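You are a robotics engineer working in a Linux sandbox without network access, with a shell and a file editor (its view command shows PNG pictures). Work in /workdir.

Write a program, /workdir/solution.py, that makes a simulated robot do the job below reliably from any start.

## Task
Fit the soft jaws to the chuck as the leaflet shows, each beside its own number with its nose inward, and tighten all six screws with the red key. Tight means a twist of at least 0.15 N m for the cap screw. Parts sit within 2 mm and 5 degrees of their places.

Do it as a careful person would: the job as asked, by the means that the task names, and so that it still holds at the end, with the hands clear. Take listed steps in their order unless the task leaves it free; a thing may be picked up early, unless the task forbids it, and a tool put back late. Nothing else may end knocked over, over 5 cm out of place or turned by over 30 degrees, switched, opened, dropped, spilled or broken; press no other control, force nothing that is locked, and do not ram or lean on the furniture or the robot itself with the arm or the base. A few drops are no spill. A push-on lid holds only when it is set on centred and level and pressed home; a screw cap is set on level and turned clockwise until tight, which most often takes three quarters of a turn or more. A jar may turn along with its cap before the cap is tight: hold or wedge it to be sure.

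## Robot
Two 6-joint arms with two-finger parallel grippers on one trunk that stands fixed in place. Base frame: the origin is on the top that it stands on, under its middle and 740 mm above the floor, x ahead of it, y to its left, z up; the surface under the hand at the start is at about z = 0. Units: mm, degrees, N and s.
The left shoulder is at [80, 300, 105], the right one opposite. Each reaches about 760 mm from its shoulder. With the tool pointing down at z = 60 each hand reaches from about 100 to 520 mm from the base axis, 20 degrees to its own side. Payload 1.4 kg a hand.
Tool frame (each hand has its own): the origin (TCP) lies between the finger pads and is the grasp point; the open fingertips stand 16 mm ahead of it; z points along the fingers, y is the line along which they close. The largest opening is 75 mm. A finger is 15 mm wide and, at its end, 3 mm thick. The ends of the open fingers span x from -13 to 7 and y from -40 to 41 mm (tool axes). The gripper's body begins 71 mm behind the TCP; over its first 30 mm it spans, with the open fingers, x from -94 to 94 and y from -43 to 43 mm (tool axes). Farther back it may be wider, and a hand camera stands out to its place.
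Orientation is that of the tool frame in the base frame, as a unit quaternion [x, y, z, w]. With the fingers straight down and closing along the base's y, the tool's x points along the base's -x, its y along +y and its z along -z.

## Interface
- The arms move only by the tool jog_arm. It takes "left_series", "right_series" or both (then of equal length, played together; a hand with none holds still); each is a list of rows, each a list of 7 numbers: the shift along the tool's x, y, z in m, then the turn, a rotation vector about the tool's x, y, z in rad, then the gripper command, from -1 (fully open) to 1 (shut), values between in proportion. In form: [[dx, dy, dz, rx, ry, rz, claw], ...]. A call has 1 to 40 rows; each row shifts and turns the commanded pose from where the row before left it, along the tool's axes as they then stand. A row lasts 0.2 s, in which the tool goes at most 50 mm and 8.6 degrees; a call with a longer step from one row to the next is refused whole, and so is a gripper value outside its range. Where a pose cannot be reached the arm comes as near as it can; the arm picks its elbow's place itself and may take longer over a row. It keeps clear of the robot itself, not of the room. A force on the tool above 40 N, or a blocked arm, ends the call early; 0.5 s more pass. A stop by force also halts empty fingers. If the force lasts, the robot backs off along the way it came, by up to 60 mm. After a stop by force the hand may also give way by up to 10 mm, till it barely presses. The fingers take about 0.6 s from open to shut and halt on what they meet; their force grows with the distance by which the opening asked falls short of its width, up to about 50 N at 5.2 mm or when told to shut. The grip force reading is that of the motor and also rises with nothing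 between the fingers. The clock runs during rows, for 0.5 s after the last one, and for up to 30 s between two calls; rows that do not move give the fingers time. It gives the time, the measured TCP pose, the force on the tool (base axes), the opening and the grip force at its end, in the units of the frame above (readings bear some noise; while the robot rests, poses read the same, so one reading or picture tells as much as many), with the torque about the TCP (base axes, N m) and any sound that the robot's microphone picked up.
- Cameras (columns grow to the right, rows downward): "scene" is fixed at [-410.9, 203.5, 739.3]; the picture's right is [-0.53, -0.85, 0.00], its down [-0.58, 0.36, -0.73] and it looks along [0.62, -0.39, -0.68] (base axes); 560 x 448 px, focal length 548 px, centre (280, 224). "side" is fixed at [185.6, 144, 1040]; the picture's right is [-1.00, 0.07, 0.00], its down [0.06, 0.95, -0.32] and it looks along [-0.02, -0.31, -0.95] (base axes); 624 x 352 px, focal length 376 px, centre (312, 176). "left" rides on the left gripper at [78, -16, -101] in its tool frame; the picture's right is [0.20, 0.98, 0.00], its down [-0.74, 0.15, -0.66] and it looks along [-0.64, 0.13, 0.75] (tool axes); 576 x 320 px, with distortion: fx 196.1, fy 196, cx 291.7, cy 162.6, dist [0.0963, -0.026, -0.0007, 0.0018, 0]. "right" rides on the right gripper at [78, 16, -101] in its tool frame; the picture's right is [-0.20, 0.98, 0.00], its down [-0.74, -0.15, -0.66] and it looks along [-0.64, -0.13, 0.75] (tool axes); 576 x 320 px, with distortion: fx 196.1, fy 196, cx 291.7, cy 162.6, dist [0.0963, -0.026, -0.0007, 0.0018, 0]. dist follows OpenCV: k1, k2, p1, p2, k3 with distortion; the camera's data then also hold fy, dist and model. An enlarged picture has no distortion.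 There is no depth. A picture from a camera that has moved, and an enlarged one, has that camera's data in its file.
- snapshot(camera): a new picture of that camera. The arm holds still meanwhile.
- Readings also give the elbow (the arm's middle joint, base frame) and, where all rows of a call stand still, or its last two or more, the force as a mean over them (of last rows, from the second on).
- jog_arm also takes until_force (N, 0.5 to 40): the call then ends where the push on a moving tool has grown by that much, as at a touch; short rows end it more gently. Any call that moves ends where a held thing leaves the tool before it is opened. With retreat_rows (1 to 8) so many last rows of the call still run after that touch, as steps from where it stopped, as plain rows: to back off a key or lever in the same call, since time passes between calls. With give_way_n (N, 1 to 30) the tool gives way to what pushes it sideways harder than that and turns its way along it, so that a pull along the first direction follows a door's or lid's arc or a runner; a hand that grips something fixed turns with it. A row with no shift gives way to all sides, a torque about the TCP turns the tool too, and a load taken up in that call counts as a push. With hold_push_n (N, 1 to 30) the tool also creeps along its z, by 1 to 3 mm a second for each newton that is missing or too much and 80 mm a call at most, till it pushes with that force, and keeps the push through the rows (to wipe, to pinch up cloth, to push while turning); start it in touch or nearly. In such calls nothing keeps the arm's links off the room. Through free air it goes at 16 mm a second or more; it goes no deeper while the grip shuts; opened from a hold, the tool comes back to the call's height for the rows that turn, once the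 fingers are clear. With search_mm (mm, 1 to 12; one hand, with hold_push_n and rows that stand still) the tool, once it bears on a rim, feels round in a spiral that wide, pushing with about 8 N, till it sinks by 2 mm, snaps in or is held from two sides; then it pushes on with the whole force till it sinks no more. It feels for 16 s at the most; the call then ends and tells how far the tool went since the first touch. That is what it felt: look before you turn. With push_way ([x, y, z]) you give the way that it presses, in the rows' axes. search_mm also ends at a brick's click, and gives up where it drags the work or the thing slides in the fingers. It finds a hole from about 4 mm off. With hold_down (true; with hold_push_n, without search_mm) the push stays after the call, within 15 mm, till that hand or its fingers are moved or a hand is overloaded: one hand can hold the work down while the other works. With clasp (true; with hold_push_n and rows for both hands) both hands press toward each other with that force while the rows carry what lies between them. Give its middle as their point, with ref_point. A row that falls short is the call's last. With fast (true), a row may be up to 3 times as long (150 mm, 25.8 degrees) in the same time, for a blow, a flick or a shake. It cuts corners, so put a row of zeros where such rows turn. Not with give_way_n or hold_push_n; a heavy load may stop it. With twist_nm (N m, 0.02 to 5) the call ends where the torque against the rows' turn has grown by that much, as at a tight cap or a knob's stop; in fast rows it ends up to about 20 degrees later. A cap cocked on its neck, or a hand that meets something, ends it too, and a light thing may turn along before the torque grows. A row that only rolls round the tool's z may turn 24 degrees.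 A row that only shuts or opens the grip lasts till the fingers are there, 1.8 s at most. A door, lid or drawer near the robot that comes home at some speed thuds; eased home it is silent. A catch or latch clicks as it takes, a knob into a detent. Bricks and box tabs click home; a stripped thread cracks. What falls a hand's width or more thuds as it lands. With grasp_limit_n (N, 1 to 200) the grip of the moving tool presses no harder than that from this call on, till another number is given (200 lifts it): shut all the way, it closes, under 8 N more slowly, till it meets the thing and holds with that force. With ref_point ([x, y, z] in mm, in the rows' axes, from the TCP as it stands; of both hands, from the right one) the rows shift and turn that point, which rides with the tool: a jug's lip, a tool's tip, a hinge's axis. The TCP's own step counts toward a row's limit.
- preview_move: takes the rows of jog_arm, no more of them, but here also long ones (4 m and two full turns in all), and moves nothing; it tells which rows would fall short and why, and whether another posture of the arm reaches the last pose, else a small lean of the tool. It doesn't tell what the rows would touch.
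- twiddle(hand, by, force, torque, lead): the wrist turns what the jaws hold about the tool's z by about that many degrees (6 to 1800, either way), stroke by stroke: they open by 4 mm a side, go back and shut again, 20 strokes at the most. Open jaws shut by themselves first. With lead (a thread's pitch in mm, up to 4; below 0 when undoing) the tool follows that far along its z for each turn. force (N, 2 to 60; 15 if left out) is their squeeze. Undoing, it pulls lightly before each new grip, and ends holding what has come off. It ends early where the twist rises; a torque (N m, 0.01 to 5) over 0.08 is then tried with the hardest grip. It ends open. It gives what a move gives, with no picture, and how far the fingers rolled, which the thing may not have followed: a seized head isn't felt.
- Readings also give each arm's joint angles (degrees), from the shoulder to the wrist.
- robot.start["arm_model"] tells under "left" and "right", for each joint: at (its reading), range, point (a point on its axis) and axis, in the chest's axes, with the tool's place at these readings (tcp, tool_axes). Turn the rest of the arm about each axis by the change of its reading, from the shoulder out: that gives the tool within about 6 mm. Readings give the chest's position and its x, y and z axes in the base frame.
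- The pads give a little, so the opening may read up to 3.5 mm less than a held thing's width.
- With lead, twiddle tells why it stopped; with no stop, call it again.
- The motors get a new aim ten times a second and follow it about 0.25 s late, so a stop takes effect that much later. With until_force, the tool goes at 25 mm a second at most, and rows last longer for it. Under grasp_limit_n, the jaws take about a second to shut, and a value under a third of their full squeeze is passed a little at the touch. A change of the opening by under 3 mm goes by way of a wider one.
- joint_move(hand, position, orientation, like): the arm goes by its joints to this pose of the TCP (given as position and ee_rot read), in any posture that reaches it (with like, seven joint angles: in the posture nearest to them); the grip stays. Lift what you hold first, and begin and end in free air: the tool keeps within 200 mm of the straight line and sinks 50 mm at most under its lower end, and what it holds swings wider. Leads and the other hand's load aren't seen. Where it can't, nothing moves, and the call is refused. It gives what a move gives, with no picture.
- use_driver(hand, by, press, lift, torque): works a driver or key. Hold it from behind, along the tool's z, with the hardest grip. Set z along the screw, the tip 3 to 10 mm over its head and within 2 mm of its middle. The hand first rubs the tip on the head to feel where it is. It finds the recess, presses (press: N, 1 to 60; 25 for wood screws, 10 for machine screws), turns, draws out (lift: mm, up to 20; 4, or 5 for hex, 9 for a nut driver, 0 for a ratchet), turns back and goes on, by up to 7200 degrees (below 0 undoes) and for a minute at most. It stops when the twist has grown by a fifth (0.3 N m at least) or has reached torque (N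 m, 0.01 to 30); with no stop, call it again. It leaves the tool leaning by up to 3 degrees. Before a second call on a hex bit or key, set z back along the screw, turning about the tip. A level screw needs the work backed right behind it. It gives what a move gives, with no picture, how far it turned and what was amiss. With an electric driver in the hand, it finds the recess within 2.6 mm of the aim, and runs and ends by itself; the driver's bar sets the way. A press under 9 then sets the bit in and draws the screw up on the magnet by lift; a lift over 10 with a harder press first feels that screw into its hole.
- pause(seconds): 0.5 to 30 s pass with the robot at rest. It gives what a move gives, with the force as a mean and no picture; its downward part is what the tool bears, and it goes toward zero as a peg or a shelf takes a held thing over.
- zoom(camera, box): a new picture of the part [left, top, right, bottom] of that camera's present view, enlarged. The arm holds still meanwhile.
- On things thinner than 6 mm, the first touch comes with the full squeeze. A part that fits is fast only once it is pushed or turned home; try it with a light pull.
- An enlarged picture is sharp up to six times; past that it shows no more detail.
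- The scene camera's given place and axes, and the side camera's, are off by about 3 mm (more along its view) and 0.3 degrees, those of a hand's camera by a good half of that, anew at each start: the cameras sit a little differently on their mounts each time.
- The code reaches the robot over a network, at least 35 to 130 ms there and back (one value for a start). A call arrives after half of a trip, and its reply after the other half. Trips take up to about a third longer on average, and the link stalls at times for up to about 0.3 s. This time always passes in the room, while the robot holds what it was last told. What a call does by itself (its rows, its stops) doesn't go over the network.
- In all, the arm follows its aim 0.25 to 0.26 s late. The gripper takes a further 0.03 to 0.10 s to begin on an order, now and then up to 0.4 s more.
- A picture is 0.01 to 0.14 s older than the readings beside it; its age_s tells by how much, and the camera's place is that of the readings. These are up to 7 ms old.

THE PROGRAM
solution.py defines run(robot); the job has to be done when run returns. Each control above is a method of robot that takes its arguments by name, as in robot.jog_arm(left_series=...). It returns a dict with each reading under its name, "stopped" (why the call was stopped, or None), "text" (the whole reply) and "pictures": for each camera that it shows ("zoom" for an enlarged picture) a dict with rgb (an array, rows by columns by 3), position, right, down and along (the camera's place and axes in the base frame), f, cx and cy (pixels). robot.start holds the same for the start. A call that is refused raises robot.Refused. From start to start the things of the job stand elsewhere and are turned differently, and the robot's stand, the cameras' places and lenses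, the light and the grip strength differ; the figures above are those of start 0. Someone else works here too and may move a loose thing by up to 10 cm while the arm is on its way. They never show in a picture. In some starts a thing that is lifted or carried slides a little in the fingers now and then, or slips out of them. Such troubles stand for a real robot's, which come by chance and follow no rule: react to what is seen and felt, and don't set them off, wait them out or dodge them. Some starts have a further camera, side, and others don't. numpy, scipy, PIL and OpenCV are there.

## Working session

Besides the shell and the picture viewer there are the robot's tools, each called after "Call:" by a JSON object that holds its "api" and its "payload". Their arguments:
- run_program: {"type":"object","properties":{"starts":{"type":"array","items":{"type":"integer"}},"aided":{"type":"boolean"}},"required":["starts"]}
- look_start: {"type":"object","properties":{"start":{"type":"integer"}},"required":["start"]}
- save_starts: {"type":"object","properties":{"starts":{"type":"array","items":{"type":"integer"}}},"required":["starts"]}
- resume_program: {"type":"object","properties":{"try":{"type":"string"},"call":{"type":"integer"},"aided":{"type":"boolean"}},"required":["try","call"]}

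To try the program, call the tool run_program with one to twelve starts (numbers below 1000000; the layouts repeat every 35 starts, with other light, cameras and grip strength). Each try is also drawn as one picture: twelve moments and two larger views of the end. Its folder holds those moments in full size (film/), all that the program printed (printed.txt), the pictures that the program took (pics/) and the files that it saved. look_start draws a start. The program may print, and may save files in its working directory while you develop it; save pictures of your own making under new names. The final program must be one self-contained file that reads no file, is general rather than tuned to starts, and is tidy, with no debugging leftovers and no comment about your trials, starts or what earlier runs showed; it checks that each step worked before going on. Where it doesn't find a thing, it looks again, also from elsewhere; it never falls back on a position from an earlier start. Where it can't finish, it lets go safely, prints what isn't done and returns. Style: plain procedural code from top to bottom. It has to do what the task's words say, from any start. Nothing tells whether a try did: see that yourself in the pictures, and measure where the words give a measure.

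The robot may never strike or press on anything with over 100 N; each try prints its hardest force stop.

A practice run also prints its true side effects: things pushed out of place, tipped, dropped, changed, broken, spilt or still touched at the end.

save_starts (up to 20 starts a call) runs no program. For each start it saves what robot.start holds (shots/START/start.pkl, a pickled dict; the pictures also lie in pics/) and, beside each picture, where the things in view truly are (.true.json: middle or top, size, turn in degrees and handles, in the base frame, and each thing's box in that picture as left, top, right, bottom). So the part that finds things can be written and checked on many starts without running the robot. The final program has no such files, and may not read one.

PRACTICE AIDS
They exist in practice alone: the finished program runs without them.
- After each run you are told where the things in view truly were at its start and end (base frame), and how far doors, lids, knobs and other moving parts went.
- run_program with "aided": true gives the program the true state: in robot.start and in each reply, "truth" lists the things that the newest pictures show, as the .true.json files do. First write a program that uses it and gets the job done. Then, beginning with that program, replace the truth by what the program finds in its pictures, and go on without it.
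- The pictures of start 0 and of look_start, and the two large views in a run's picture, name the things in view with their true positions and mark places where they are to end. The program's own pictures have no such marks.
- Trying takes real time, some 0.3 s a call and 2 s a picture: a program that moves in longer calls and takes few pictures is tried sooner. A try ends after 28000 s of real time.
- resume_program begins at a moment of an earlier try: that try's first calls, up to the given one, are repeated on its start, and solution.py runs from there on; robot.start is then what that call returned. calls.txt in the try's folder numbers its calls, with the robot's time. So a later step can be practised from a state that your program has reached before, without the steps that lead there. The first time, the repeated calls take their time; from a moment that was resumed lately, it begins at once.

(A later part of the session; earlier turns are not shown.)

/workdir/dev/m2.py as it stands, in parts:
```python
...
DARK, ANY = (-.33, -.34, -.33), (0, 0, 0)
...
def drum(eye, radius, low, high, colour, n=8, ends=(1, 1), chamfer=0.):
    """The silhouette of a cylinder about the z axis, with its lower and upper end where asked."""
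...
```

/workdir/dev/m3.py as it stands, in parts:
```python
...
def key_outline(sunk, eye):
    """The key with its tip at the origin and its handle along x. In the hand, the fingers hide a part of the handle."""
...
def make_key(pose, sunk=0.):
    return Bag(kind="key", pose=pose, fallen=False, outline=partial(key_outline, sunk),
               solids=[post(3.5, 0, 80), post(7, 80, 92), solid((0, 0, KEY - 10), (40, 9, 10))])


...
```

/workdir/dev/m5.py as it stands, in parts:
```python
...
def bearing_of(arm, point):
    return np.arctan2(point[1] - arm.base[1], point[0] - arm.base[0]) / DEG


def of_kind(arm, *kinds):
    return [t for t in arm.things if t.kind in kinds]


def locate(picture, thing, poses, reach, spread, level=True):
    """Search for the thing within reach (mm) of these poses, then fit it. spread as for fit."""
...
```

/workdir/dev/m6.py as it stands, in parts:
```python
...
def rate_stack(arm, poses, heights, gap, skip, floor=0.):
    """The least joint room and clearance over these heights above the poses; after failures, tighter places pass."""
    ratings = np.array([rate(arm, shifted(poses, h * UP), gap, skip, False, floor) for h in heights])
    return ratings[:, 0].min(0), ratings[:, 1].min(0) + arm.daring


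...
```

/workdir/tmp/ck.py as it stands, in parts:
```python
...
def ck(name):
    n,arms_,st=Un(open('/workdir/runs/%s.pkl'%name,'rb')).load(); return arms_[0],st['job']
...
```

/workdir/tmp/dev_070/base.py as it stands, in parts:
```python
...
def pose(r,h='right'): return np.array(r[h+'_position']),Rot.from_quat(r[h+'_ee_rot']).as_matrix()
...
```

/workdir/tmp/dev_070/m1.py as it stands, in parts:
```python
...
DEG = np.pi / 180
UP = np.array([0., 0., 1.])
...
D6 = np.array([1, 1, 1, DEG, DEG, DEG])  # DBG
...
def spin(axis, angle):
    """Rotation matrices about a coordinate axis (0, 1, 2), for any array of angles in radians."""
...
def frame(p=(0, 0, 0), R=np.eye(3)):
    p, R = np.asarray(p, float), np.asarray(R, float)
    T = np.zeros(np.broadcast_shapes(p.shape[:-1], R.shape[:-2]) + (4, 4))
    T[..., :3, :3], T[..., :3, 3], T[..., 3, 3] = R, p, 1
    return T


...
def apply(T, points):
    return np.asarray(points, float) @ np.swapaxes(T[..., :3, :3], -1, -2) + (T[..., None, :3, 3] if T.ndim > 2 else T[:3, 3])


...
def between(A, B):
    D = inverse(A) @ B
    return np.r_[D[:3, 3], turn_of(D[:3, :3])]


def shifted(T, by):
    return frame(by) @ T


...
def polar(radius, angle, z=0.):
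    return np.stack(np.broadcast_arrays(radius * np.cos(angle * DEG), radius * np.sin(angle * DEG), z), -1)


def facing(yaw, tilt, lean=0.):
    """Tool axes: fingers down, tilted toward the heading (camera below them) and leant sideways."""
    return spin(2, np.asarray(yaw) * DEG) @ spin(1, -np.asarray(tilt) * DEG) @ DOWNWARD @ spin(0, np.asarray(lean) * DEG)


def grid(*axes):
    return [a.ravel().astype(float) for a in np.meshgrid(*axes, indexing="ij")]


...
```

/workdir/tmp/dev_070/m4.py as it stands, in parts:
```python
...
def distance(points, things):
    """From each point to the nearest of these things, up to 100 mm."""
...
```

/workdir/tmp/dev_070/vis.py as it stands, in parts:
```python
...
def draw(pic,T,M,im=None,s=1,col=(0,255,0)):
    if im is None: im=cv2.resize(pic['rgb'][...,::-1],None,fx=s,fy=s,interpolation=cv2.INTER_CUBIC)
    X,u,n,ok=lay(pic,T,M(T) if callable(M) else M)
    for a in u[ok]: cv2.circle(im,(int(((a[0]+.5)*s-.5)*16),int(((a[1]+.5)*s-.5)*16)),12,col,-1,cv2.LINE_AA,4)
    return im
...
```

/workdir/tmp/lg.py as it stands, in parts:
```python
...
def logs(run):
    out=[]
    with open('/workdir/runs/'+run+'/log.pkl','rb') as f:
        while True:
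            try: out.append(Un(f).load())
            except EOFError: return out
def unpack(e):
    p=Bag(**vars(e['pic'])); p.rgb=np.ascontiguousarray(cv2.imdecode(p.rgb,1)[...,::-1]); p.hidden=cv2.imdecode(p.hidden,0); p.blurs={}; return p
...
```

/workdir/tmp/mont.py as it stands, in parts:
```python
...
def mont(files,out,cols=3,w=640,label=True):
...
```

```bash
cd /workdir; cat dev/m5.py
```

```text
from m4 import *

# ---------------------------------------------------------------- looking round


def wide_view(arm):
    return prepare(look(arm, box=[0, 0, *arm.size]), arm.mount)


def peaks(picture, colour, sigma, least, most=12):
    """Pixels of small patches that stand out in this colour, strongest first."""
    plane = picture.rgb.astype("f4") @ np.array(colour, "f4")
    if colour is DARK:
        plane = -60 * np.log(15 - plane)
    blob = cv2.GaussianBlur(plane, (0, 0), sigma) - cv2.GaussianBlur(plane, (0, 0), 3 * sigma)
    blob[picture.hidden > 0] = 0
    width = 2 * int(2.5 * sigma) + 1
    v, u = np.nonzero((blob >= cv2.dilate(blob, np.ones((width, width)))) & (blob > least))
    order = np.argsort(-blob[v, u])[:most]
    return np.c_[u, v][order].astype(float)


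def spot_chuck(picture):
    """The best place for the chuck that pairs of coloured labels suggest: (score, pose)."""
    chuck, best = make_chuck(np.eye(4)), (0., None)
    labels = [polar(62, 30 + 120 * k) for k in range(3)]
    spots = [at_height(picture, peaks(picture, HUES[k], 2.5, 14, 8), CHUCK_TOP) for k in range(3)]
    for k in range(3):
        known = labels[(k + 1) % 3] - labels[k]
        for a in spots[k]:
            for b in spots[(k + 1) % 3]:
                if abs(np.linalg.norm(b - a) / np.linalg.norm(known) - 1) < .25 and np.linalg.norm(a - picture.pose[:3, 3]) < 520:
                    yaw = (np.arctan2(*(b - a)[1::-1]) - np.arctan2(*known[1::-1])) / DEG
                    T = flat(*(a + b) / 2, yaw) @ frame(-labels[k] - known / 2)
                    found = fit([picture], T, chuck.outline, (20, 20, 20, 4, 4, 6), reaches=(6, 4, 2.5, 2))
                    if found.count > best[0]:
                        best = found.count, found.pose
    return best


def table_map(pictures, middle, half, step, z=0.):
    """The pictures laid on a level plane: their colours (NaN where unseen) and the plane's points."""
    axis = np.arange(-half, half + 1, step)
    points = np.stack([*np.meshgrid(middle[0] + axis, middle[1] + axis), np.full((len(axis),) * 2, z)], -1)
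    layers = []
    for picture in pictures:
        X = apply(inverse(picture.pose), points)
        layers.append(np.where(in_sight(picture, X)[..., None], sample(blurred(picture, 1.), pixels(picture, X)), np.nan))
    return np.array(layers), points


def spot_leaflet(pictures, chuck):
    """The card stands behind the chuck and faces the robot. Its foot is a long straight border between the table and white paper."""
    layers, points = table_map(pictures, chuck.pose[:2, 3], 480, 4.)
    white, n = layers.min(-1), len(points)
    seen = np.isfinite(white)
    white = (np.nansum(white, 0) / np.maximum(seen.sum(0), 1)).astype("f4")
    planes = np.dstack([white, seen.any(0).astype("f4")])
    best = (0., None)
    for yaw in np.arctan2(*chuck.pose[1::-1, 3]) / DEG + np.arange(-160, 21, 2):
        M = cv2.getRotationMatrix2D(((n - 1) / 2,) * 2, yaw, 1)
        turned = cv2.warpAffine(planes, M, (n, n))

        def mean(width, dx, dy):
            box = np.roll(cv2.blur(turned, (width, 4)), (-dy, -dx), (0, 1))
            return box[..., 0] / np.maximum(box[..., 1], .01), box[..., 1]
        (paper, a), (table, b) = mean(105, 0, 3), mean(105, 0, -2)
        score = (paper - table) * np.minimum(np.minimum(a, b) / .7, 1)
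        for side in (-1, 1):
            (inner, a), (outer, b) = mean(5, side * 49, 3), mean(5, side * 57, 3)
            score += .2 * (inner - outer) * np.minimum(a, b)
        score[:n // 2 + 20] = score[n // 2 + 90:] = score[:, :n // 2 - 75] = score[:, n // 2 + 75:] = 0
        v, u = np.unravel_index(np.argmax(score), score.shape)
        if score[v, u] > best[0]:
            best = score[v, u], flat(*chuck.pose[:2, 3], 0, yaw) @ frame((4 * (u - (n - 1) / 2), 4 * (v - (n - 1) / 2) + 96, 0))
    return best


def lookout(arm, heading, radius=180., roll=0.):
    return frame(np.r_[arm.base, 0] + polar(radius, heading, 195.), facing(heading, radius / 9 - 12) @ spin(2, roll * DEG))


def bearing_of(arm, point):
    return np.arctan2(point[1] - arm.base[1], point[0] - arm.base[0]) / DEG


def of_kind(arm, *kinds):
    return [t for t in arm.things if t.kind in kinds]


def locate(picture, thing, poses, reach, spread, level=True):
    """Search for the thing within reach (mm) of these poses, then fit it. spread as for fit."""
    scale = picture.f / np.linalg.norm(poses[0][:3, 3] - picture.pose[:3, 3])
    score, T = slide(picture, poses, thing.outline, reach * scale, level or None)
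    coarse = max(4., reach * scale / 6)
    found = fit([picture], T, thing.outline, spread, reaches=(coarse, (coarse + 3) / 2, 3, 2.5, 2.5))
    found.score = score
    return found


def viewpoints(arm, point, spot, yaws, tilts, leans, margin):
    """Free poses from which the point lies at that spot of the tool's frame, with their joint readings."""
    yaw, tilt, lean = grid(bearing_of(arm, point) + np.array(yaws), tilts, leans)
    R = facing(yaw, tilt, lean)
    poses = frame(point - R @ np.array(spot, float), R)
    spare, free = rate(arm, poses, floor=arm.floor)
    poses = poses[(spare > 3) & (free > margin)]
    return poses, joints_for(arm, poses)


def spread_out(arm, poses, q, count):
    """That many of the poses, as unlike as can be, in an order that keeps the way short."""
    chosen = [np.argmin(span(q, arm.q))]
    while len(chosen) < min(count, len(q)):
        chosen.append(np.argmax(np.min([np.linalg.norm((q - q[k]) * [1, 1.5, 1.5, 1, 1.2, .7], axis=1) for k in chosen], 0)))
    here, order = arm.q, []
    while chosen:
        order.append(chosen.pop(np.argmin(span(q[chosen], here))))
        here = q[order[-1]]
    return poses[order]


def vantages(arm, point):
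    """Stay where the hand is, then take it to up to three other places from which this point shows."""
    yield
    poses, q = viewpoints(arm, point, (25, 0, 55), range(-90, 91, 15), (0, 10, 20, 30, 40), (-12, 0, 12), 10)
    for T in spread_out(arm, poses, q, 3) if len(q) else ():
        travel(arm, T)
        yield


def sight(arm, thing, reach, hide=()):
    """Look at a thing that stands about where it is thought to be. Returns the picture and the fit."""
    picture = view(arm, outline_points(thing), 4 + reach, hide)
    return picture, locate(picture, thing, [thing.pose], reach, (reach, reach, reach, 4, 4, 5), False)


def calibrate_on(arm, thing, spot, count):
    point = apply(thing.pose, (0, 0, 0 if thing.kind == "chuck" else 20))
    poses, q = viewpoints(arm, point, spot, range(-105, 106, 15), (-10, 0, 10, 20, 30, 40, 50), (-25, -12, 0, 12, 25), 12)
    if len(poses) == 0:
        raise Trouble("no place to look at the " + thing.kind + " from")
    for T in spread_out(arm, poses, q, count):
        travel(arm, T)
        picture, found = sight(arm, thing, 14)
        dbg("cal", round(found.share, 2), found.count, between(thing.pose, found.pose)[:3], arm.q / DEG)
        if found.share > .55 and found.count > (70 if thing.kind == "chuck" else 45):
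            note_sighting(arm, picture, found)
            calibrate(arm, thing)
    dbg("calibrated", len(arm.samples), arm.bias / DEG, arm.sag / DEG, between(arm.stated_mount, arm.mount) / [1, 1, 1, DEG, DEG, DEG], thing.pose[:3, 3], yaw_of(thing.pose))


def find_chuck(arm):
    """Sweep the table with the hand's camera; find the chuck and the leaflet, and calibrate on the chuck."""
    here, pictures, chuck = true_pose(arm), [], None
    bearing, radius = bearing_of(arm, here[:3, 3]), np.linalg.norm(here[:2, 3] - arm.base)
    raised = frame(np.r_[arm.base, 0] + polar(radius - 15, bearing, max(here[2, 3], 150)), facing(bearing, 10))
    play(arm, eased(arm.aim, np.clip(joints_for(arm, np.array([raised, lookout(arm, bearing)])), LOW, HIGH), 12))
    for heading in (-45, -15, 10, 35, 60, 85):
        play(arm, eased(arm.aim, [joints_for(arm, lookout(arm, heading))], 12))
        pictures.append(wide_view(arm))
        count, T = spot_chuck(pictures[-1])
        if count > 130:
            chuck = make_chuck(T)
            picture, found = sight(arm, chuck, 5)
            note_sighting(arm, picture, found)
    if chuck is None:
        raise Trouble("the chuck isn't found")
    calibrate(arm, chuck)
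    leaflet = make_leaflet(np.eye(4), 25)
    arm.things += [chuck, leaflet]
    for berth in (25, 8):
        for picture in pictures:
            picture.pose = true_pose(arm, picture.q) @ arm.mount
        leaflet.pose, leaflet.berth = spot_leaflet(pictures, chuck)[1], berth
        dbg("leaflet", leaflet.pose[:2, 3], yaw_of(leaflet.pose))
        if berth == 25:
            calibrate_on(arm, chuck, (25, 0, 105), 9)
    arm.things.append(make_wall(chuck, leaflet))
    return chuck


def park(arm):
    """Fold the arm, then swing it away to its own side."""
    side, folded = 1 if arm.hand == "left" else -1, lookout(arm, arm.q[0] / DEG, 170)
    if side * arm.q[0] < 60 * DEG and rate(arm, folded[None], floor=arm.floor)[1][0] > 5:
        travel(arm, folded)
        play(arm, eased(arm.aim, route(arm, joints_for(arm, lookout(arm, side * 85, 170))), 12))
    travel(arm, lookout(arm, side * 100, 230))


def behind(picture, points, things):
    """Which of these points are hidden by the things."""
    eye = picture.pose[:3, 3]
    return distance(points[:, None] + np.linspace(0, 1, 80)[:, None] * (eye - points[:, None]), things).min(1) < 0


def suspects(arm, picture, spots, height, far, screens):
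    """The points at this height which these pixels show, unless too far off or behind things of those kinds."""
    points = at_height(picture, spots, height)
    points = points[np.linalg.norm(points - picture.pose[:3, 3], axis=1) < far]
    return points[~behind(picture, points, of_kind(arm, "mast", "leaflet", *screens))]


def box_about(point, half, low=0, high=0):
    return point + np.c_[tuple(grid((-half, half), (-half, half), (low, high)))]


def hue_number(colour):
    """Which of the three label colours this is most like."""
    tint = colour - colour.mean(-1, keepdims=True)
    return np.argmax(tint @ unit(np.array([[1, -.42, -.58], [.55, .4, -.95], [-1, .1, .9]])).T, -1)


def label_corners(picture, k):
    """The corners of the four-sided patches of this label colour, largest first."""
    image, groups = blurred(picture, 1.), []
    tint = np.where(hue_number(image) == k, image @ HUES[k] / (image.mean(2) + 20), 0)
    for level in .12 * 1.2 ** np.arange(14):
        for contour in cv2.findContours((tint > level).astype("u1"), cv2.RETR_LIST, cv2.CHAIN_APPROX_SIMPLE)[0]:
            hull = cv2.convexHull(contour)
            area = cv2.contourArea(hull)
            quad = cv2.approxPolyDP(hull, .03 * cv2.arcLength(hull, True), True)[:, 0] if 200 < area < 30000 else ()
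            if len(quad) == 4 and cv2.contourArea(quad) > .82 * area and cv2.contourArea(contour) > .7 * area:
                alike = [group for group in groups if np.linalg.norm(group[-1].mean(0) - quad.mean(0)) < 6]
                alike[0].append(quad) if alike else groups.append([quad])
    return sorted([group[len(group) // 2] for group in groups if len(group) > 1], key=lambda quad: -cv2.contourArea(quad))[:3]


def label_poses(picture, jaw):
    """Poses of the jaw that lay one of its labels, any way round, on a patch of its colour."""
    lens, poses = np.array([[picture.f, 0, picture.cx - .5], [0, picture.f, picture.cy - .5], [0, 0, 1]]), []
    for quad, (middle, u, v), k in product(label_corners(picture, jaw.number), JAW_LABELS, range(4)):
        points = middle + np.roll([u + v, u - v, -u - v, v - u], k, 0)
        _, turns, places, misses = cv2.solvePnPGeneric(points, quad.astype(float), lens, None, flags=cv2.SOLVEPNP_IPPE)
        for T in [picture.pose @ frame(p.ravel(), turn(r)) for r, p, miss in zip(turns, places, misses) if miss < 1.2 + np.ptp(quad, axis=0).max() / 50]:
            poses += [levelled(T, 25, middle)] + [T] * int(corners(jaw, T)[:, 2].max() > 75)
    return [T for T in poses if -25 < corners(jaw, T)[:, 2].min() < 90]


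def label_matches(picture, jaw, pose):
    """Whether the label that faces the camera best has this jaw's colour, if any faces it."""
    eye = apply(inverse(pose), picture.pose[:3, 3])
    facings = [unit(np.cross(u, v)) @ unit(eye - middle) for middle, u, v in JAW_LABELS]
    middle, u, v = JAW_LABELS[np.argmax(facings)]
    spots = project(picture, apply(pose, middle + .75 * np.array([u + v, u - v, -u - v, v - u])))
    return max(facings) < .3 or (hue_number(sample(blurred(picture, 1.), spots[None])[0]) == jaw.number).sum() > 1


def make_out_jaw(picture, jaw, poses, reach):
    """The best fit of the jaw near these poses, the other way round, or as its labels suggest; None if none is good."""
    near = locate(picture, jaw, poses, reach, (reach, reach, 10, 3, 3, 10))
    rough = [fit([picture], T, jaw.outline, (15, 15, 15, 8, 8, 8), reaches=(8, 4)) for T in label_poses(picture, jaw)]
    starts = [poses[0], near.pose @ flat(0, 0, 0, 180)] + [levelled(found.pose, 12) for found in sorted(rough, key=lambda found: -found.count)[:4]]
    fits = [near] + [fit([picture], T, jaw.outline, (15, 15, 15, 3, 3, 3), reaches=(6, 4, 2.5, 2.5)) for T in starts]
    found = max(fits, key=lambda found: found.count * found.share)
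    dbg("      jaw fits", jaw.number, [(round(f.share, 2), f.count) for f in fits], found.pose[:3, 3], found.pose[2, :3], round(yaw_of(found.pose)))
    if found.share > .62 and found.count * found.share > 24 and label_matches(picture, jaw, found.pose):
        return found


def spot_jaw(arm, picture, k):
    """Enlarge each patch of this jaw's colour, but for the chuck's own label, until one proves to be the jaw."""
    spots, label = peaks(picture, HUES[k], 2., 9, 14), apply(of_kind(arm, "chuck")[0].pose, polar(62, 30 + 120 * k))
    spots = spots[hue_number(blurred(picture, 1.)[spots[:, 1].astype(int), spots[:, 0].astype(int)]) == k]
    spots = spots[np.linalg.norm(at_height(picture, spots, CHUCK_TOP) - label, axis=1) > 18]
    for point in suspects(arm, picture, spots, 22, 560, ("block", "key", "holder", "jaw"))[:3]:
        raised = behind(picture, point[None], of_kind(arm, "chuck"))[0]
        close, jaw = view(arm, box_about(point, 55 + 25 * raised), 2), make_jaw(k, np.eye(4))
        found = make_out_jaw(close, jaw, [flat(*point[:2], 0, yaw) for yaw in range(0, 360, 12)], 26)
        if found:
            jaw.pose = levelled(found.pose)
            middle, low = apply(jaw.pose, 20 * UP), corners(jaw)[:, 2].min()
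            jaw.pose = shifted(jaw.pose, at_height(close, project(close, middle), middle[2] - low * (low < 20)) - middle)
            dbg("jaw!", k, jaw.pose[:3, 3], jaw.pose[2, :3])
            return arm.things.append(jaw)


def spot_jaws(arm, picture):
    for k in {0, 1, 2} - {jaw.number for jaw in of_kind(arm, "jaw")}:
        spot_jaw(arm, picture, k)
    return len(of_kind(arm, "jaw")) == 3


def spot_key(arm, picture):
    """Enlarge each red patch until one proves to be the key's handle, standing in its holder."""
    for point in suspects(arm, picture, peaks(picture, RED, 4., 8, 8), KEY, 750, ("chuck", "jaw"))[:3]:
        close, key, bearing = view(arm, box_about(point, 50, -80, 15), 2), make_key(np.eye(4), 36), bearing_of(arm, point)
        found = locate(close, key, [flat(*point[:2], 10, bearing + yaw) for yaw in range(-84, 90, 12)], 35, (30, 30, 3, 1.5, 1.5, 10))
        dbg("key?", point, round(found.score, 2), round(found.share, 2), found.count, found.pose[:3, 3], round(yaw_of(found.pose)))
        if found.share > .76 and found.count > 55:
            key.pose = flat(*at_height(close, project(close, apply(found.pose, (0, 0, 90))), 100)[:2], 10, yaw_of(found.pose))
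            arm.things[:] = [t for t in arm.things if t.kind != "holder"] + [key, make_holder(key)]
            return True
    return False


def above_table(picture, pose):
    """A fallen key's pose, brought nearer along the line of sight if its handle would lie too low."""
    handle = apply(pose, 100 * UP)
    return shifted(pose, at_height(picture, project(picture, handle), max(handle[2], 8)) - handle)


def spot_lost_key(arm, picture):
    """Look for the key in its holder, then on the table: lying, leaning or standing on its handle."""
    if spot_key(arm, picture):
        return True
    for point in suspects(arm, picture, peaks(picture, RED, 4., 8, 8), 15, 520, ("chuck", "jaw"))[:3] if of_kind(arm, "holder") else ():
        close, key = view(arm, box_about(point, 95, -15, 50), 2, of_kind(arm, "jaw")), make_key(np.eye(4))
        key.outline, key.fallen = fallen_key_outline, True
        guesses = [fallen_keys(point, np.arange(0, 360, 10), rise) for rise in (-3, 20, 45, 70, 90)]
        found = max((locate(close, key, poses, 42, (8, 8, 8, 10, 10, 10)) for poses in guesses), key=lambda found: found.count)
        dbg("fallen key?", point, round(found.score, 2), round(found.share, 2), found.count, apply(found.pose, 100 * UP), found.pose[:3, 3])
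        if found.share > .68 and found.count > 55:
            key.pose = above_table(close, found.pose)
            arm.things.append(key)
            return True
    return False


def spot_block(arm, picture):
    """Enlarge each wide patch of the colour of wood until one proves to be the block."""
    for point in suspects(arm, picture, peaks(picture, TAN, 11., 12, 4), BLOCK, 600, ("chuck", "jaw", "key", "holder"))[:3]:
        layers, points = table_map([picture], point, 160, 4., BLOCK)
        tan = np.nan_to_num(layers[0] @ TAN, nan=-999)
        regions = cv2.connectedComponents((tan > (tan[38:43, 38:43].max() + np.median(tan[tan > -999])) / 2).astype("u1"))[1]
        wood = points[regions == regions[38:43, 38:43].max()]
        if 4500 < 16 * len(wood) < 24000:
            close, block = view(arm, box_about(wood.mean(0), 90), 2), make_block(np.eye(4))
            found = locate(close, block, [flat(*wood.mean(0)[:2], 0, yaw) for yaw in range(0, 180, 6)], 45, (30, 30, 3, 1, 1, 10))
            dbg("block?", wood.mean(0), 16 * len(wood), round(found.score, 2), round(found.share, 2), found.count, found.pose[:3, 3], round(yaw_of(found.pose)))
            if found.share > .62 and found.count > 40:
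                block.pose = flat(*at_height(close, project(close, apply(found.pose, BLOCK * UP)), BLOCK)[:2], 0, yaw_of(found.pose))
                return arm.things.append(block)


def rests(arm, point):
    """The ways in which a screw can stand on either end, lean or lie about this point."""
    screws, ground = [], [0.]
    for chuck in of_kind(arm, "chuck"):
        out = np.abs(apply(inverse(chuck.pose), point)[:2]).max() - 95
        ground = [CHUCK_TOP] if point[2] > CHUCK_TOP else [0.] * int(out > -12) + [PLATE] * int(out < 12)
    for block in of_kind(arm, "block"):
        local = apply(inverse(block.pose), point)[:2]
        out = np.abs(local) - (70, 50)
        for hole in apply(block.pose, BLOCK_HOLES[np.linalg.norm(BLOCK_HOLES[:, :2] - local, axis=1) < 34]):
            screws.append(make_screw(frame([*(hole + .25 * (point - hole))[:2], PLATE]), BLOCK - PLATE))
        if abs(out.max()) < 28:
            ways = [yaw_of(block.pose) + (180 * (local[k] > 0), 270 - 180 * (local[k] < 0))[k] for k in (0, 1) if abs(out[k]) < 28]
            screws += [make_screw(flat(*point[:2], 16.5, way + more) @ frame(R=spin(1, 35 * DEG)) @ frame(-17.5 * UP)) for way in ways for more in (-20, 0, 20)]
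        ground = ground * int(out.max() > -20) + [BLOCK] * int(out.max() < 5)
    for z in ground:
        screws += [make_screw(frame([*point[:2], z])), make_screw(frame([*point[:2], z + SCREW], DOWNWARD))] * int(z != BLOCK)
        screws += [make_screw(flat(*point[:2], z + 5.4, yaw) @ frame(R=spin(1, 84 * DEG)) @ frame(-17.5 * UP)) for yaw in range(0, 360, 15)]
    return screws


def screw_view(arm, point, half):
    """An enlarged picture of a screw's place, masked where the block, the chuck and its jaws stand in front."""
    picture = view(arm, box_about(point, half, -5, 5), 2, [jaw for jaw in of_kind(arm, "jaw") if jaw.placed and point[2] < CHUCK_TOP])
    if point[2] < CHUCK_TOP:
        cover(picture, apply(of_kind(arm, "chuck")[0].pose, polar(83.5, np.arange(0, 360, 10))))
    for block in of_kind(arm, "block"):
        cover(picture, apply(block.pose, np.c_[tuple(grid((-70, 70), (-50, 50), (BLOCK,)))]), 0, int(BLOCK) - 1)
    return picture


def darkness(picture, screw):
    """How bright the brighter parts of the screw's axis are, against what lies beside it."""
    _, _, u, normal = lay_outline(picture, screw.pose, screw.outline)
    axis = apply(inverse(picture.pose) @ screw.pose, np.linspace(screw.sunk + 3, SCREW - 3, 12)[:, None] * UP)
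    axis = pixels(picture, axis[in_sight(picture, axis)])
    if len(u) == 0 or len(axis) == 0:
        return 9.
    inside, beside = (sample(blurred(picture, 1.5), p[None])[0].mean(1) for p in (axis, u + 5 * normal))
    return np.percentile(inside, 80) / np.median(beside)


def make_out_screw(arm, pictures, point, reach, hunches=()):
    """The screw, standing, leaning or lying, that best explains these pictures of the point, if any does.

    In the shade, a glint can make it lighter than the ground.
    """
    lifted = [Bag(**{**vars(p), "rgb": 40 * np.log(25 + p.rgb.astype("f4")), "blurs": {}}) for p in pictures]
    best, screws = (.55, None), rests(arm, point) + list(hunches)
    for upright, views, colour, least in ((1, pictures, DARK, .55), (0, lifted, DARK, .55), (-1, lifted, DARK, .68),
                                          (1, pictures, ANY, .75), (0, pictures, ANY, .75)):
        guesses = []
        for screw in [make_screw(s.pose, s.sunk) for s in screws if int(s.pose[2, 2] / .99) == upright and best[0] < (.85 if colour is DARK else .7)]:
            screw.outline = partial(screw.outline, colour=colour)
            scores, poses = zip(*[slide(p, [screw.pose], screw.outline, reach * p.f / np.linalg.norm(point - p.pose[:3, 3]), True) for p in views])
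            screw.pose = poses[-1]
            axis = apply(screw.pose, np.outer((3, 17, 31), UP))
            if screw.sunk or distance(axis, of_kind(arm, "block")).min() > -3 and distance(axis, of_kind(arm, "chuck")).min() > -1.5:
                guesses.append((np.mean(scores) - .015 * np.linalg.norm((poses[0] - poses[-1])[:3, 3]), screw))
        guesses = [screw for score, screw in sorted(guesses, key=lambda guess: -guess[0]) if score > (.5 if colour is DARK else .42)]
        for screw in guesses[:1 if upright else 2]:
            middle = middle_of(screw)
            poses = [flat(*middle, yaw) @ frame(-middle) @ screw.pose for yaw in ([0] if upright else range(-9, 10, 3))]
            found = locate(views[-1], screw, poses, 3, (1.5, 1.5, 1.5, 1, 1, 1) if upright else (1, 1, 1, 6, 4, 1))
            screw.pose = found.pose
            dbg("screw?", point, "share %.2f n %d dark %.2f tilt %.0f sunk %d" % (found.share, found.count, darkness(pictures[-1], screw), np.arccos(min(1, screw.pose[2, 2])) / DEG, screw.sunk), middle_of(screw), "any" * (colour is ANY))
            if found.share > max(best[0], least) and found.count > 32 - 8 * len(pictures):
                if found.share > .78 or darkness(pictures[-1], screw) < 2 * found.share - .85:
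                    best = found.share, screw
    return best[1]


def stands_apart(picture, point):
    """Whether the dark patch at this point has lighter ground on most sides."""
    scale, image = picture.f / np.linalg.norm(point - picture.pose[:3, 3]), blurred(picture, 1.)
    light = sample(image, (project(picture, point) + polar(np.r_[0, np.full(16, 24 * scale)], 22.5 * np.arange(17))[:, :2])[None])[0].mean(1)
    return (light[1:] > 1.3 * light[0] + 3).sum() > 9


def spot_screws(arm, picture):
    """Enlarge each dark patch of about a screw's size; on the chuck's top, only once a screw has fallen."""
    spots, chuck = peaks(picture, DARK, 2.2, 12, 40), of_kind(arm, "chuck")[0]
    low, high = (suspects(arm, picture, spots, z, 520, ("jaw", "key", "holder")) for z in (20, CHUCK_TOP + 18))
    low = [p for p in low[~behind(picture, low, [Bag(pose=chuck.pose, solids=chuck.solids[:1])])] if stands_apart(picture, p)]
    bores = apply(chuck.pose, polar(np.r_[0, 58, 58, 58], 78 + 120 * np.arange(4)))
    high = [p for p in high if chuck.strewn and np.linalg.norm(p - bores[0]) < 90
            and (np.linalg.norm(at_height(picture, project(picture, p), CHUCK_TOP) - bores, axis=1) > (22, 8, 8, 8)).all()]
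    for point in high + low:
        known = [Bag(pose=s.pose, solids=s.solids, berth=7) for s in of_kind(arm, "screw")]
        if len(known) < 6 and 90 < np.linalg.norm(point[:2] - arm.base) < 720 and not behind(picture, point[None], known)[0]:
            screw = make_out_screw(arm, [screw_view(arm, point, 27)], point, 14)
            if screw and distance(middle_of(screw), known) > 0:
                arm.things.append(screw)
    return len(of_kind(arm, "screw")) == 6


def spot_tools(arm, picture):
    spot_jaws(arm, picture)
    if not of_kind(arm, "key"):
        spot_key(arm, picture)
    if not of_kind(arm, "block"):
        spot_block(arm, picture)
    return bool(of_kind(arm, "key") and of_kind(arm, "block"))


def survey(arm, middle, reach, spotter, stops):
    """Look over the table about a point, always from where most that is new shows, till the spotter has all it seeks."""
    off = np.c_[tuple(grid(*[np.arange(-reach, reach, 30)] * 2, (18,)))] + [*arm.dice.uniform(0, 30, 2), 0]
    points, away = off + [*middle[:2], 0], np.linalg.norm(off, axis=1) / reach
    hidden = (distance(points, arm.things) < 0) | (apply(inverse(of_kind(arm, "leaflet")[0].pose), points)[:, 1] > 60)
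    chance = np.maximum(1 - away ** 2, 0) ** 2 * ~hidden
    heading, radius, roll = grid(range(-105, 121, 15) if arm.hand == "right" else range(-130, -39, 15), (170, 240, 310, 380), range(-90, 91, 45))
    poses = lookout(arm, heading + arm.dice.uniform(-5, 5), radius, roll)
    spare, free = rate(arm, poses, floor=arm.floor)
    poses = poses[(spare > 1) & (free > 15)]
    X = apply(inverse(poses @ arm.mount), points)
    blank = prepare(Bag(rgb=np.zeros(arm.size[::-1]), pose=arm.mount, gap=arm.gap, **arm.lens), arm.mount)
    shown, q = in_sight(blank, X) & (np.linalg.norm(X, axis=2) < 460), joints_for(arm, poses)
    for _ in range(min(stops, len(poses))):
        k = np.argmax(shown @ chance / (1 + span(q, arm.q) / 400))
        travel(arm, poses[k])
        picture = wide_view(arm)
        dbg("lookout", arm.hand, poses[k][:3, 3], round(q[k, 5] / DEG), spotter.__name__, "%.1f of %.1f" % (shown[k] @ chance, chance.sum()))
        if spotter(arm, picture):
            return True
        chance[shown[k]] *= np.where(behind(picture, points[shown[k]], arm.things), .6, .12)
        shown[k] = False
    return False
```

```bash
cd /workdir/tmp; cat > z11.py <<'E'
from ck import *
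import m7
for run,s in (('116',2),('96',2),('87',2),('69',2),('101',2),('63',2)):
    try: A,job=ck('071_start%s/s%d'%(run,s))
    except Exception as e: print(run,e); continue
    ks=of_kind(A,'key')
    if not ks: print(run,'no key'); continue
    key=ks[0]; A.daring=0
    key.pose=shifted(key.pose,(9-apply(key.pose,100*UP)[2])*UP)
    h=apply(key.pose,100*UP)
    print(run,'handle',h.round(),'tip',key.pose[:3,3].round(),'x axis',key.pose[:3,0].round(2),'reach',np.linalg.norm(h[:2]-A.base).round(),'bearing',round(bearing_of(A,h)))
    print('   near',[(t.kind,round(float(distance(h[None],[t])[0]))) for t in A.things if t is not key and distance(h[None],[t])[0]<99])
    end, tilt = grid((0, 180), (0, 15, 30, 40, 50, -15))
    flats, angle = grid(range(30, 360, 60), (160, -160, 140, -140, 125, 110, -115, 90, -90, -70, -55, -40))
    for points, R in ((polar(25, end, 100), spin(0, -90 * DEG) @ facing(end, tilt)), (40 * UP, facing(flats, angle))):
        holds = frame(points - R @ [0, 0, 10.5], R)
        sp,fr=rate_stack(A, key.pose @ holds, (0, 50), 36, [key], -8)
        ok=sp>0
        print('   ',len(holds),'reachable',ok.sum(),'spare',sp[ok].round()[:14],'free',fr[ok].round()[:14])
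E
python z11.py
```

```text
116 handle [ 474. -150.    9.] tip [417. -69.  19.] x axis [0.82 0.57 0.03] reach 441.0 bearing 20
   near [('leaflet', 30), ('block', 83)]
    12 reachable 4 spare [22. 49. 60. 48.] free [-34. -17. -16. -28.]
    72 reachable 18 spare [12. 15. 11.  3.  3. 18. 28. 19. 22. 13. 11. 14. 13.  9.] free [-33. -31. -13.  -3. -43. -34. -26. -18. -18. -11. -41. -27. -11.  -3.]
96 handle [ 719. -263.    9.] tip [ 642. -200.   11.] x axis [0.63 0.77 0.  ] reach 660.0 bearing 3
   near []
    12 reachable 0 spare [] free []
    72 reachable 10 spare [ 4.  6.  2.  6. 27. 33. 45. 52. 52. 21.] free [-47. -30. -16. -77. -43. -24. -17. -12.  -3.  -3.]
87 handle [ 690. -609.    9.] tip [ 601. -565.    7.] x axis [ 0.44  0.9  -0.01] reach 702.0 bearing -26
   near []
    12 reachable 0 spare [] free []
    72 reachable 6 spare [38. 32. 55. 35. 38. 35.] free [-44. -25. -51.  -2. -18.  -6.]
69 handle [ 657. -174.    9.] tip [ 688. -114.   83.] x axis [ 0.87 -0.49  0.04] reach 610.0 bearing 12
   near [('leaflet', 10)]
    12 reachable 4 spare [25. 52. 60. 56.] free [ -8.  -9.  -9. -10.]
    72 reachable 6 spare [30. 24. 14. 49. 26.  5.] free [-18. -34. -63. -30. -37. -60.]
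101 handle [ 309. -629.    9.] tip [ 347. -722.    4.] x axis [-0.92 -0.38  0.03] reach 413.0 bearing -53
   near []
    12 reachable 8 spare [13.  7. 17.  7. 15. 20. 23. 25.] free [10.  9.  9.  9.  8.  7.  7.  6.]
    72 reachable 8 spare [24. 31. 40. 28. 55. 54. 15. 18.] free [ -7.  -8.  -8.   6.   5.   5.  -8. -13.]
63 handle [ 524. -196.    9.] tip [ 528. -196.  109.] x axis [-0.74 -0.68  0.03] reach 475.0 bearing 13
   near [('chuck', 18), ('leaflet', 40), ('block', 59), ('screw', 46)]
    12 reachable 3 spare [ 0. 13.  5.] free [-52. -34. -50.]
    72 reachable 16 spare [ 1. 51. 42. 10. 15. 20.  6. 12. 12.  6.  4.  8.  8.  3.] free [  7.  21. -33. -42.  30.   9.  34.  22.  -1. -21.  18.  -8. -25. -32.]
```

```bash
cd /workdir/tmp; cat > z12.py <<'E'
from ck import *
import m7
L=[e for e in logs('071_start101') if e['call']>135 and e['tag']=='key']
ims=[]
for e in L[:6]:
    p=unpack(e); k=make_key(e['pose']); k.outline=fallen_key_outline
    F=[locate(p,k,[e['pose']@frame(100*UP,spin(0,a*DEG))@frame(-100*UP)],10,(8,8,4,5,5,5),False) for a in range(-12,13,3)]
    print(e['call'],[(round(f.share,2),f.count,round(between(e['pose'],f.pose)[3]/DEG,1)) for f in F])
    g=max(F,key=lambda f:f.share)
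    print('   ',between(e['pose'],g.pose)/D6)
    ims.append(draw(p,[(g.pose,k.outline)],gamma=.75))
mont(ims[:4],'/workdir/tmp/a.jpg',2,800)
E
python z12.py; sed -n 1,247p ../dev/m2.py | grep -n "def fit" -A62
```

```text
137 [(0.47, 81, np.float64(-13.3)), (0.48, 73, np.float64(-7.7)), (0.5, 85, np.float64(-4.6)), (0.74, 113, np.float64(-2.2)), (0.79, 121, np.float64(0.7)), (0.73, 111, np.float64(-0.6)), (0.5, 77, np.float64(3.8)), (0.45, 68, np.float64(10.0)), (0.4, 60, np.float64(12.3))]
    [-0.5   1.07 -0.04  0.72  0.32  0.29]
140 [(0.49, 75, np.float64(-10.2)), (0.43, 65, np.float64(-6.6)), (0.66, 101, np.float64(-1.1)), (0.72, 110, np.float64(-0.3)), (0.75, 114, np.float64(-0.3)), (0.71, 109, np.float64(3.0)), (0.48, 73, np.float64(3.9)), (0.44, 68, np.float64(6.5)), (0.35, 53, np.float64(10.8))]
    [ 0.16 -0.37  0.02 -0.29 -0.12 -0.1 ]
173 [(0.46, 71, np.float64(-10.3)), (0.44, 66, np.float64(-6.4)), (0.73, 112, np.float64(-0.1)), (0.73, 111, np.float64(0.4)), (0.76, 115, np.float64(-0.4)), (0.71, 109, np.float64(3.0)), (0.52, 79, np.float64(4.2)), (0.41, 62, np.float64(8.1)), (0.38, 58, np.float64(10.9))]
    [ 0.3  -0.63  0.05 -0.43 -0.2  -0.13]
175 [(0.53, 81, np.float64(-10.0)), (0.38, 57, np.float64(-8.0)), (0.54, 88, np.float64(-1.2)), (0.73, 111, np.float64(1.1)), (0.72, 110, np.float64(-0.1)), (0.73, 112, np.float64(3.6)), (0.46, 71, np.float64(4.4)), (0.42, 65, np.float64(6.7)), (0.39, 60, np.float64(9.0))]
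    [-2.42  5.35 -0.2   3.6   1.52  0.97]
206 [(0.49, 81, np.float64(-10.6)), (0.5, 85, np.float64(-2.0)), (0.6, 98, np.float64(0.2)), (0.7, 106, np.float64(0.6)), (0.74, 121, np.float64(-0.0)), (0.73, 111, np.float64(3.6)), (0.46, 70, np.float64(3.6)), (0.4, 61, np.float64(7.5)), (0.39, 59, np.float64(10.1))]
    [-0.03  0.03 -0.02 -0.01  0.01  0.08]
208 [(0.53, 91, np.float64(-11.4)), (0.46, 69, np.float64(-7.2)), (0.62, 101, np.float64(-0.6)), (0.72, 110, np.float64(0.2)), (0.74, 113, np.float64(-0.3)), (0.75, 115, np.float64(3.1)), (0.5, 76, np.float64(4.0)), (0.41, 62, np.float64(9.0)), (0.39, 60, np.float64(9.6))]
    [-2.08  4.59 -0.21  3.09  1.31  1.06]
122:def fit(pictures, prior, outline, spread, start=None, reaches=(9, 6, 4, 2.5, 2.5), weak=1.2):
123-    """The pose that lays the outline on the pictures' edges. spread: trust in the prior (mm, degrees)."""
124-    T = prior if start is None else start
125-    trust = np.diag(1 / np.r_[spread[:3], np.array(spread[3:]) * DEG] ** 2)
126-    for reach in reaches:
127-        found, shown = [], 0
128-        for picture in pictures:
129-            rows, index, u, normal = lay_outline(picture, T, outline)
130-            shown += len(rows)
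131-            if len(rows):
132-                s, strength = find_edges(picture, u, normal, rows[:, 9:12], reach)
133-                k = strength > weak
134-                found.append((picture, rows[k, :3], (u + s[:, None] * normal)[k], normal[k], np.minimum(strength[k] / (4 * weak), 1), index[k]))
135-        if sum(len(f[1]) for f in found) < 6:
136-            return Bag(pose=T, share=0., count=0, shown=shown, doubt=np.full(6, 99.), found=[])
137-        for k in range(4):
138-            H, b, misses = trust.copy(), -trust @ between(prior, T), []
139-            for picture, places, targets, normal, weight, _ in found:
140-                miss, J = edge_slopes(picture, T, places, targets, normal)
141-                weight = weight / (1 + (miss / (reach * (.4 if k else .8))) ** 2) ** 2
142-                H += J.T @ (J * weight[:, None])
143-                b += J.T @ (weight * miss)
144-                misses.append(miss)
145-            T = T @ nudge(np.linalg.solve(H, b))
146-    count = int((np.abs(np.concatenate(misses)) < 1.2).sum())
147-    return Bag(pose=T, share=count / shown, count=count, shown=shown, found=found, information=H,
148-               doubt=np.sqrt(np.diag(np.linalg.inv(H))) / [1, 1, 1, DEG, DEG, DEG])
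149-
150-
151-def slide(picture, poses, outline, span, level=None):
152-    """Of these poses, each slid over the picture by up to span pixels, the best on its edges: (score, pose)."""
153-    sigma = max(1., round(span / 12))
154-    image = blurred(picture, sigma)
155-    slope = [cv2.Sobel(image, -1, 1 - k, k) * (sigma / 8) * (picture.hidden < OPAQUE)[..., None] for k in (0, 1)]
156-    for g in slope:
157-        g[[0, -1]] = g[:, [0, -1]] = 0
158-    steps = np.arange(-np.ceil(span / sigma), np.ceil(span / sigma) + 1) * sigma
159-    shifts = np.c_[tuple(grid(steps, steps))]
160-    best, eye = (-1., poses[0]), picture.pose[:3, 3]
161-    open_view = Bag(**{**vars(picture), "hidden": picture.hidden % OPAQUE})
162-    for T in poses:
163-        rows, _, u, normal = lay_outline(open_view, T, outline)
164-        if len(rows) < 8:
165-            continue
166-        where = u[:, None] + shifts
167-        change = -sum(sample(slope[k], where) * normal[:, k, None, None] for k in (0, 1))
168-        score = np.tanh(contrast(change, rows[:, 9:12], .3) / 5).sum(0) / (len(rows) + 8)
169-        k = np.argmax(score)
170-        if score[k] > best[0]:
171-            middle = apply(T, rows[:, :3].mean(0))
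172-            target = project(picture, middle) + shifts[k]
173-            moved = eye + rays(picture, target) * np.linalg.norm(middle - eye) if level is None else at_height(picture, target, middle[2])
174-            best = score[k], shifted(T, moved - middle)
175-    return best
176-
177-
178-def hand_shapes(gap):
179-    """Convex pieces of the hand, in the tool's frame."""
180-    finger = np.array([[6, 0, 17], [6, 3, 17], [-6, 0, 17], [-6, 3, 17], [7, 0, -50], [7, 23, -50],
181-                       [-60, 0, -27], [-60, 16, -27], [-97, 0, -42], [-97, 23, -42], [-97, 23, -55], [-97, 0, -55]], float) + [0, gap / 2, 0]
182-    wide = max(43, gap / 2 + 24)
183-    return [finger, finger * [1, -1, 1], np.c_[tuple(grid([-97, 8], [-wide, wide], [-76, -50]))]]
184-
```

View /workdir/tmp/a.jpg

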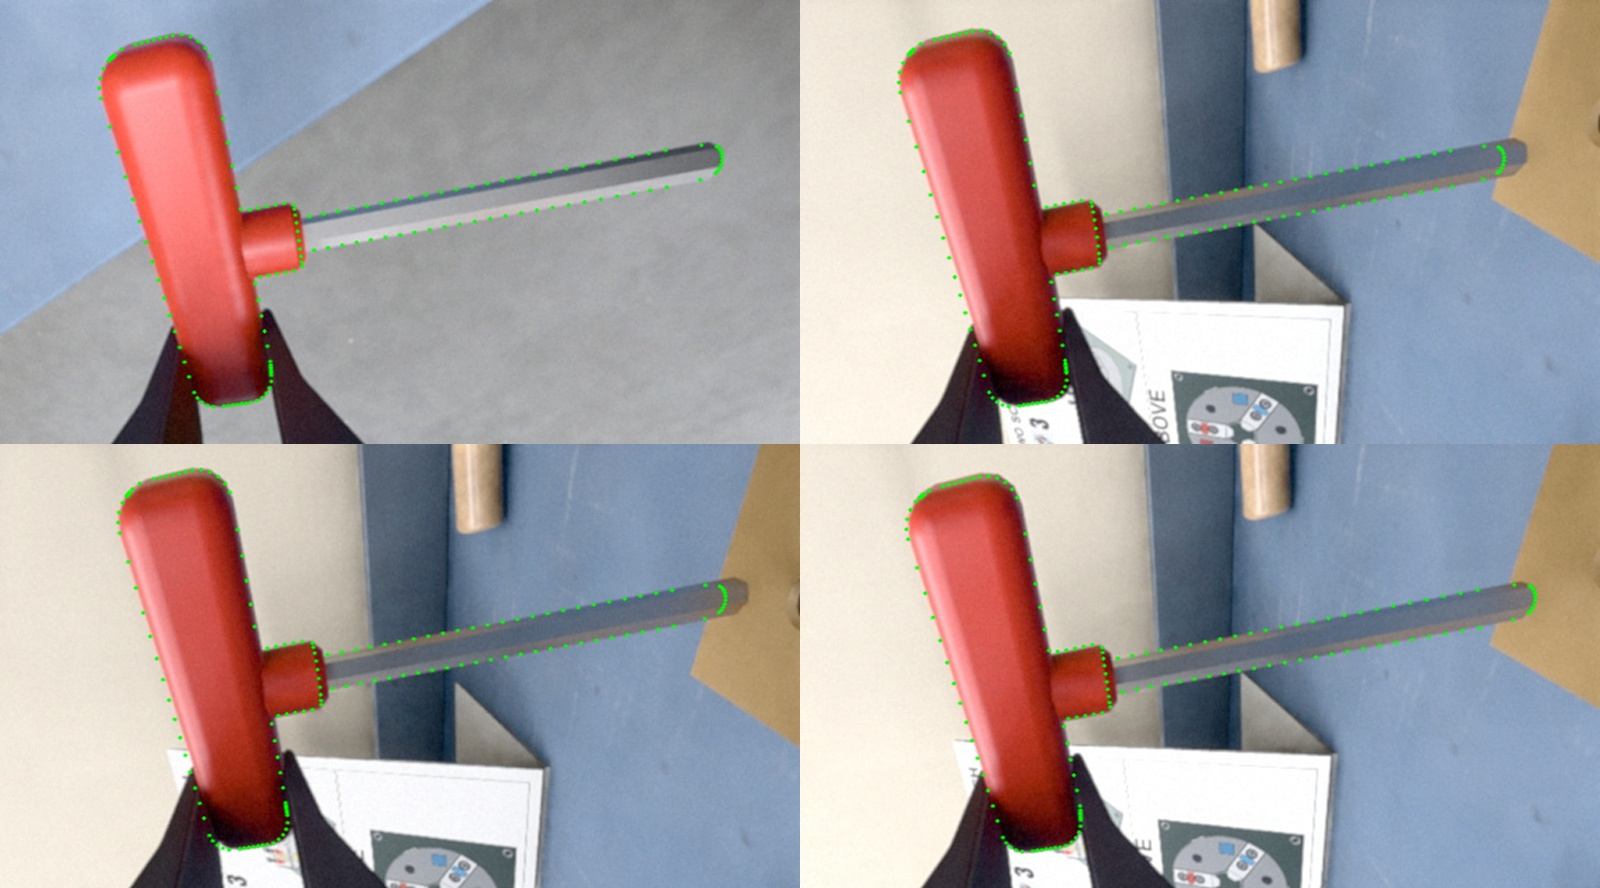

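```bash
cd /workdir/tmp; cat > z12.py <<'E'
from ck import *
import m7
L=[e for e in logs('071_start101') if e['call']>135 and e['tag']=='key']
ims=[]
def fo(eye): return np.vstack([key_outline(1, eye)]+3*[drum(eye, 3.2, 0, 4, ANY, 1, (1, 0), .5)])
for e in L[:6]:
    p=unpack(e); k=make_key(e['pose']); k.outline=fo
    F=[locate(p,k,[e['pose']@frame(100*UP,spin(0,a*DEG))@frame(-100*UP)],10,(8,8,4,5,5,5),False) for a in range(-6,7,2)]
    print(e['call'],[(round(f.share,2),f.count,float(round(between(e['pose'],f.pose)[3]/DEG,1))) for f in F])
    g=max(F,key=lambda f:f.share)
    print('   ',between(e['pose'],g.pose)/D6)
    ims.append(draw(p,[(g.pose,k.outline)],gamma=.75))
mont(ims[:6],'/workdir/tmp/a.jpg',3,560)
E
python z12.py
```

```text
137 [(0.43, 84, -4.0), (0.61, 107, -2.0), (0.67, 119, -1.9), (0.81, 143, 0.7), (0.8, 141, 0.7), (0.81, 143, 0.7), (0.47, 84, 3.0)]
    [-0.47  0.97 -0.04  0.66  0.31  0.25]
140 [(0.5, 94, -1.8), (0.64, 113, -0.5), (0.67, 118, -0.5), (0.71, 125, -0.2), (0.73, 130, 2.6), (0.76, 134, 2.9), (0.4, 71, 5.1)]
    [-2.08  4.51 -0.33  2.88  1.29  0.4 ]
173 [(0.5, 97, -2.3), (0.68, 120, -0.5), (0.7, 124, -0.5), (0.68, 119, -0.1), (0.73, 130, 2.8), (0.75, 132, 2.8), (0.42, 75, 7.3)]
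    [-2.12  4.49 -0.07  2.85  1.38  0.05]
175 [(0.43, 83, -1.7), (0.64, 120, -0.6), (0.63, 111, -0.1), (0.65, 115, 0.0), (0.77, 136, 3.5), (0.77, 136, 3.5), (0.39, 69, 6.6)]
    [-2.47  5.26 -0.19  3.49  1.59  0.68]
206 [(0.5, 97, -1.6), (0.63, 118, -0.5), (0.66, 117, 0.4), (0.66, 116, 0.3), (0.76, 134, 3.5), (0.75, 133, 3.5), (0.37, 66, 5.9)]
    [-2.44  5.17 -0.19  3.49  1.59  0.87]
208 [(0.54, 104, -1.9), (0.69, 129, -0.7), (0.68, 119, -0.1), (0.69, 121, 0.6), (0.77, 136, 2.9), (0.78, 138, 2.9), (0.37, 66, 6.3)]
    [-2.12  4.46 -0.25  2.93  1.34  0.82]
```

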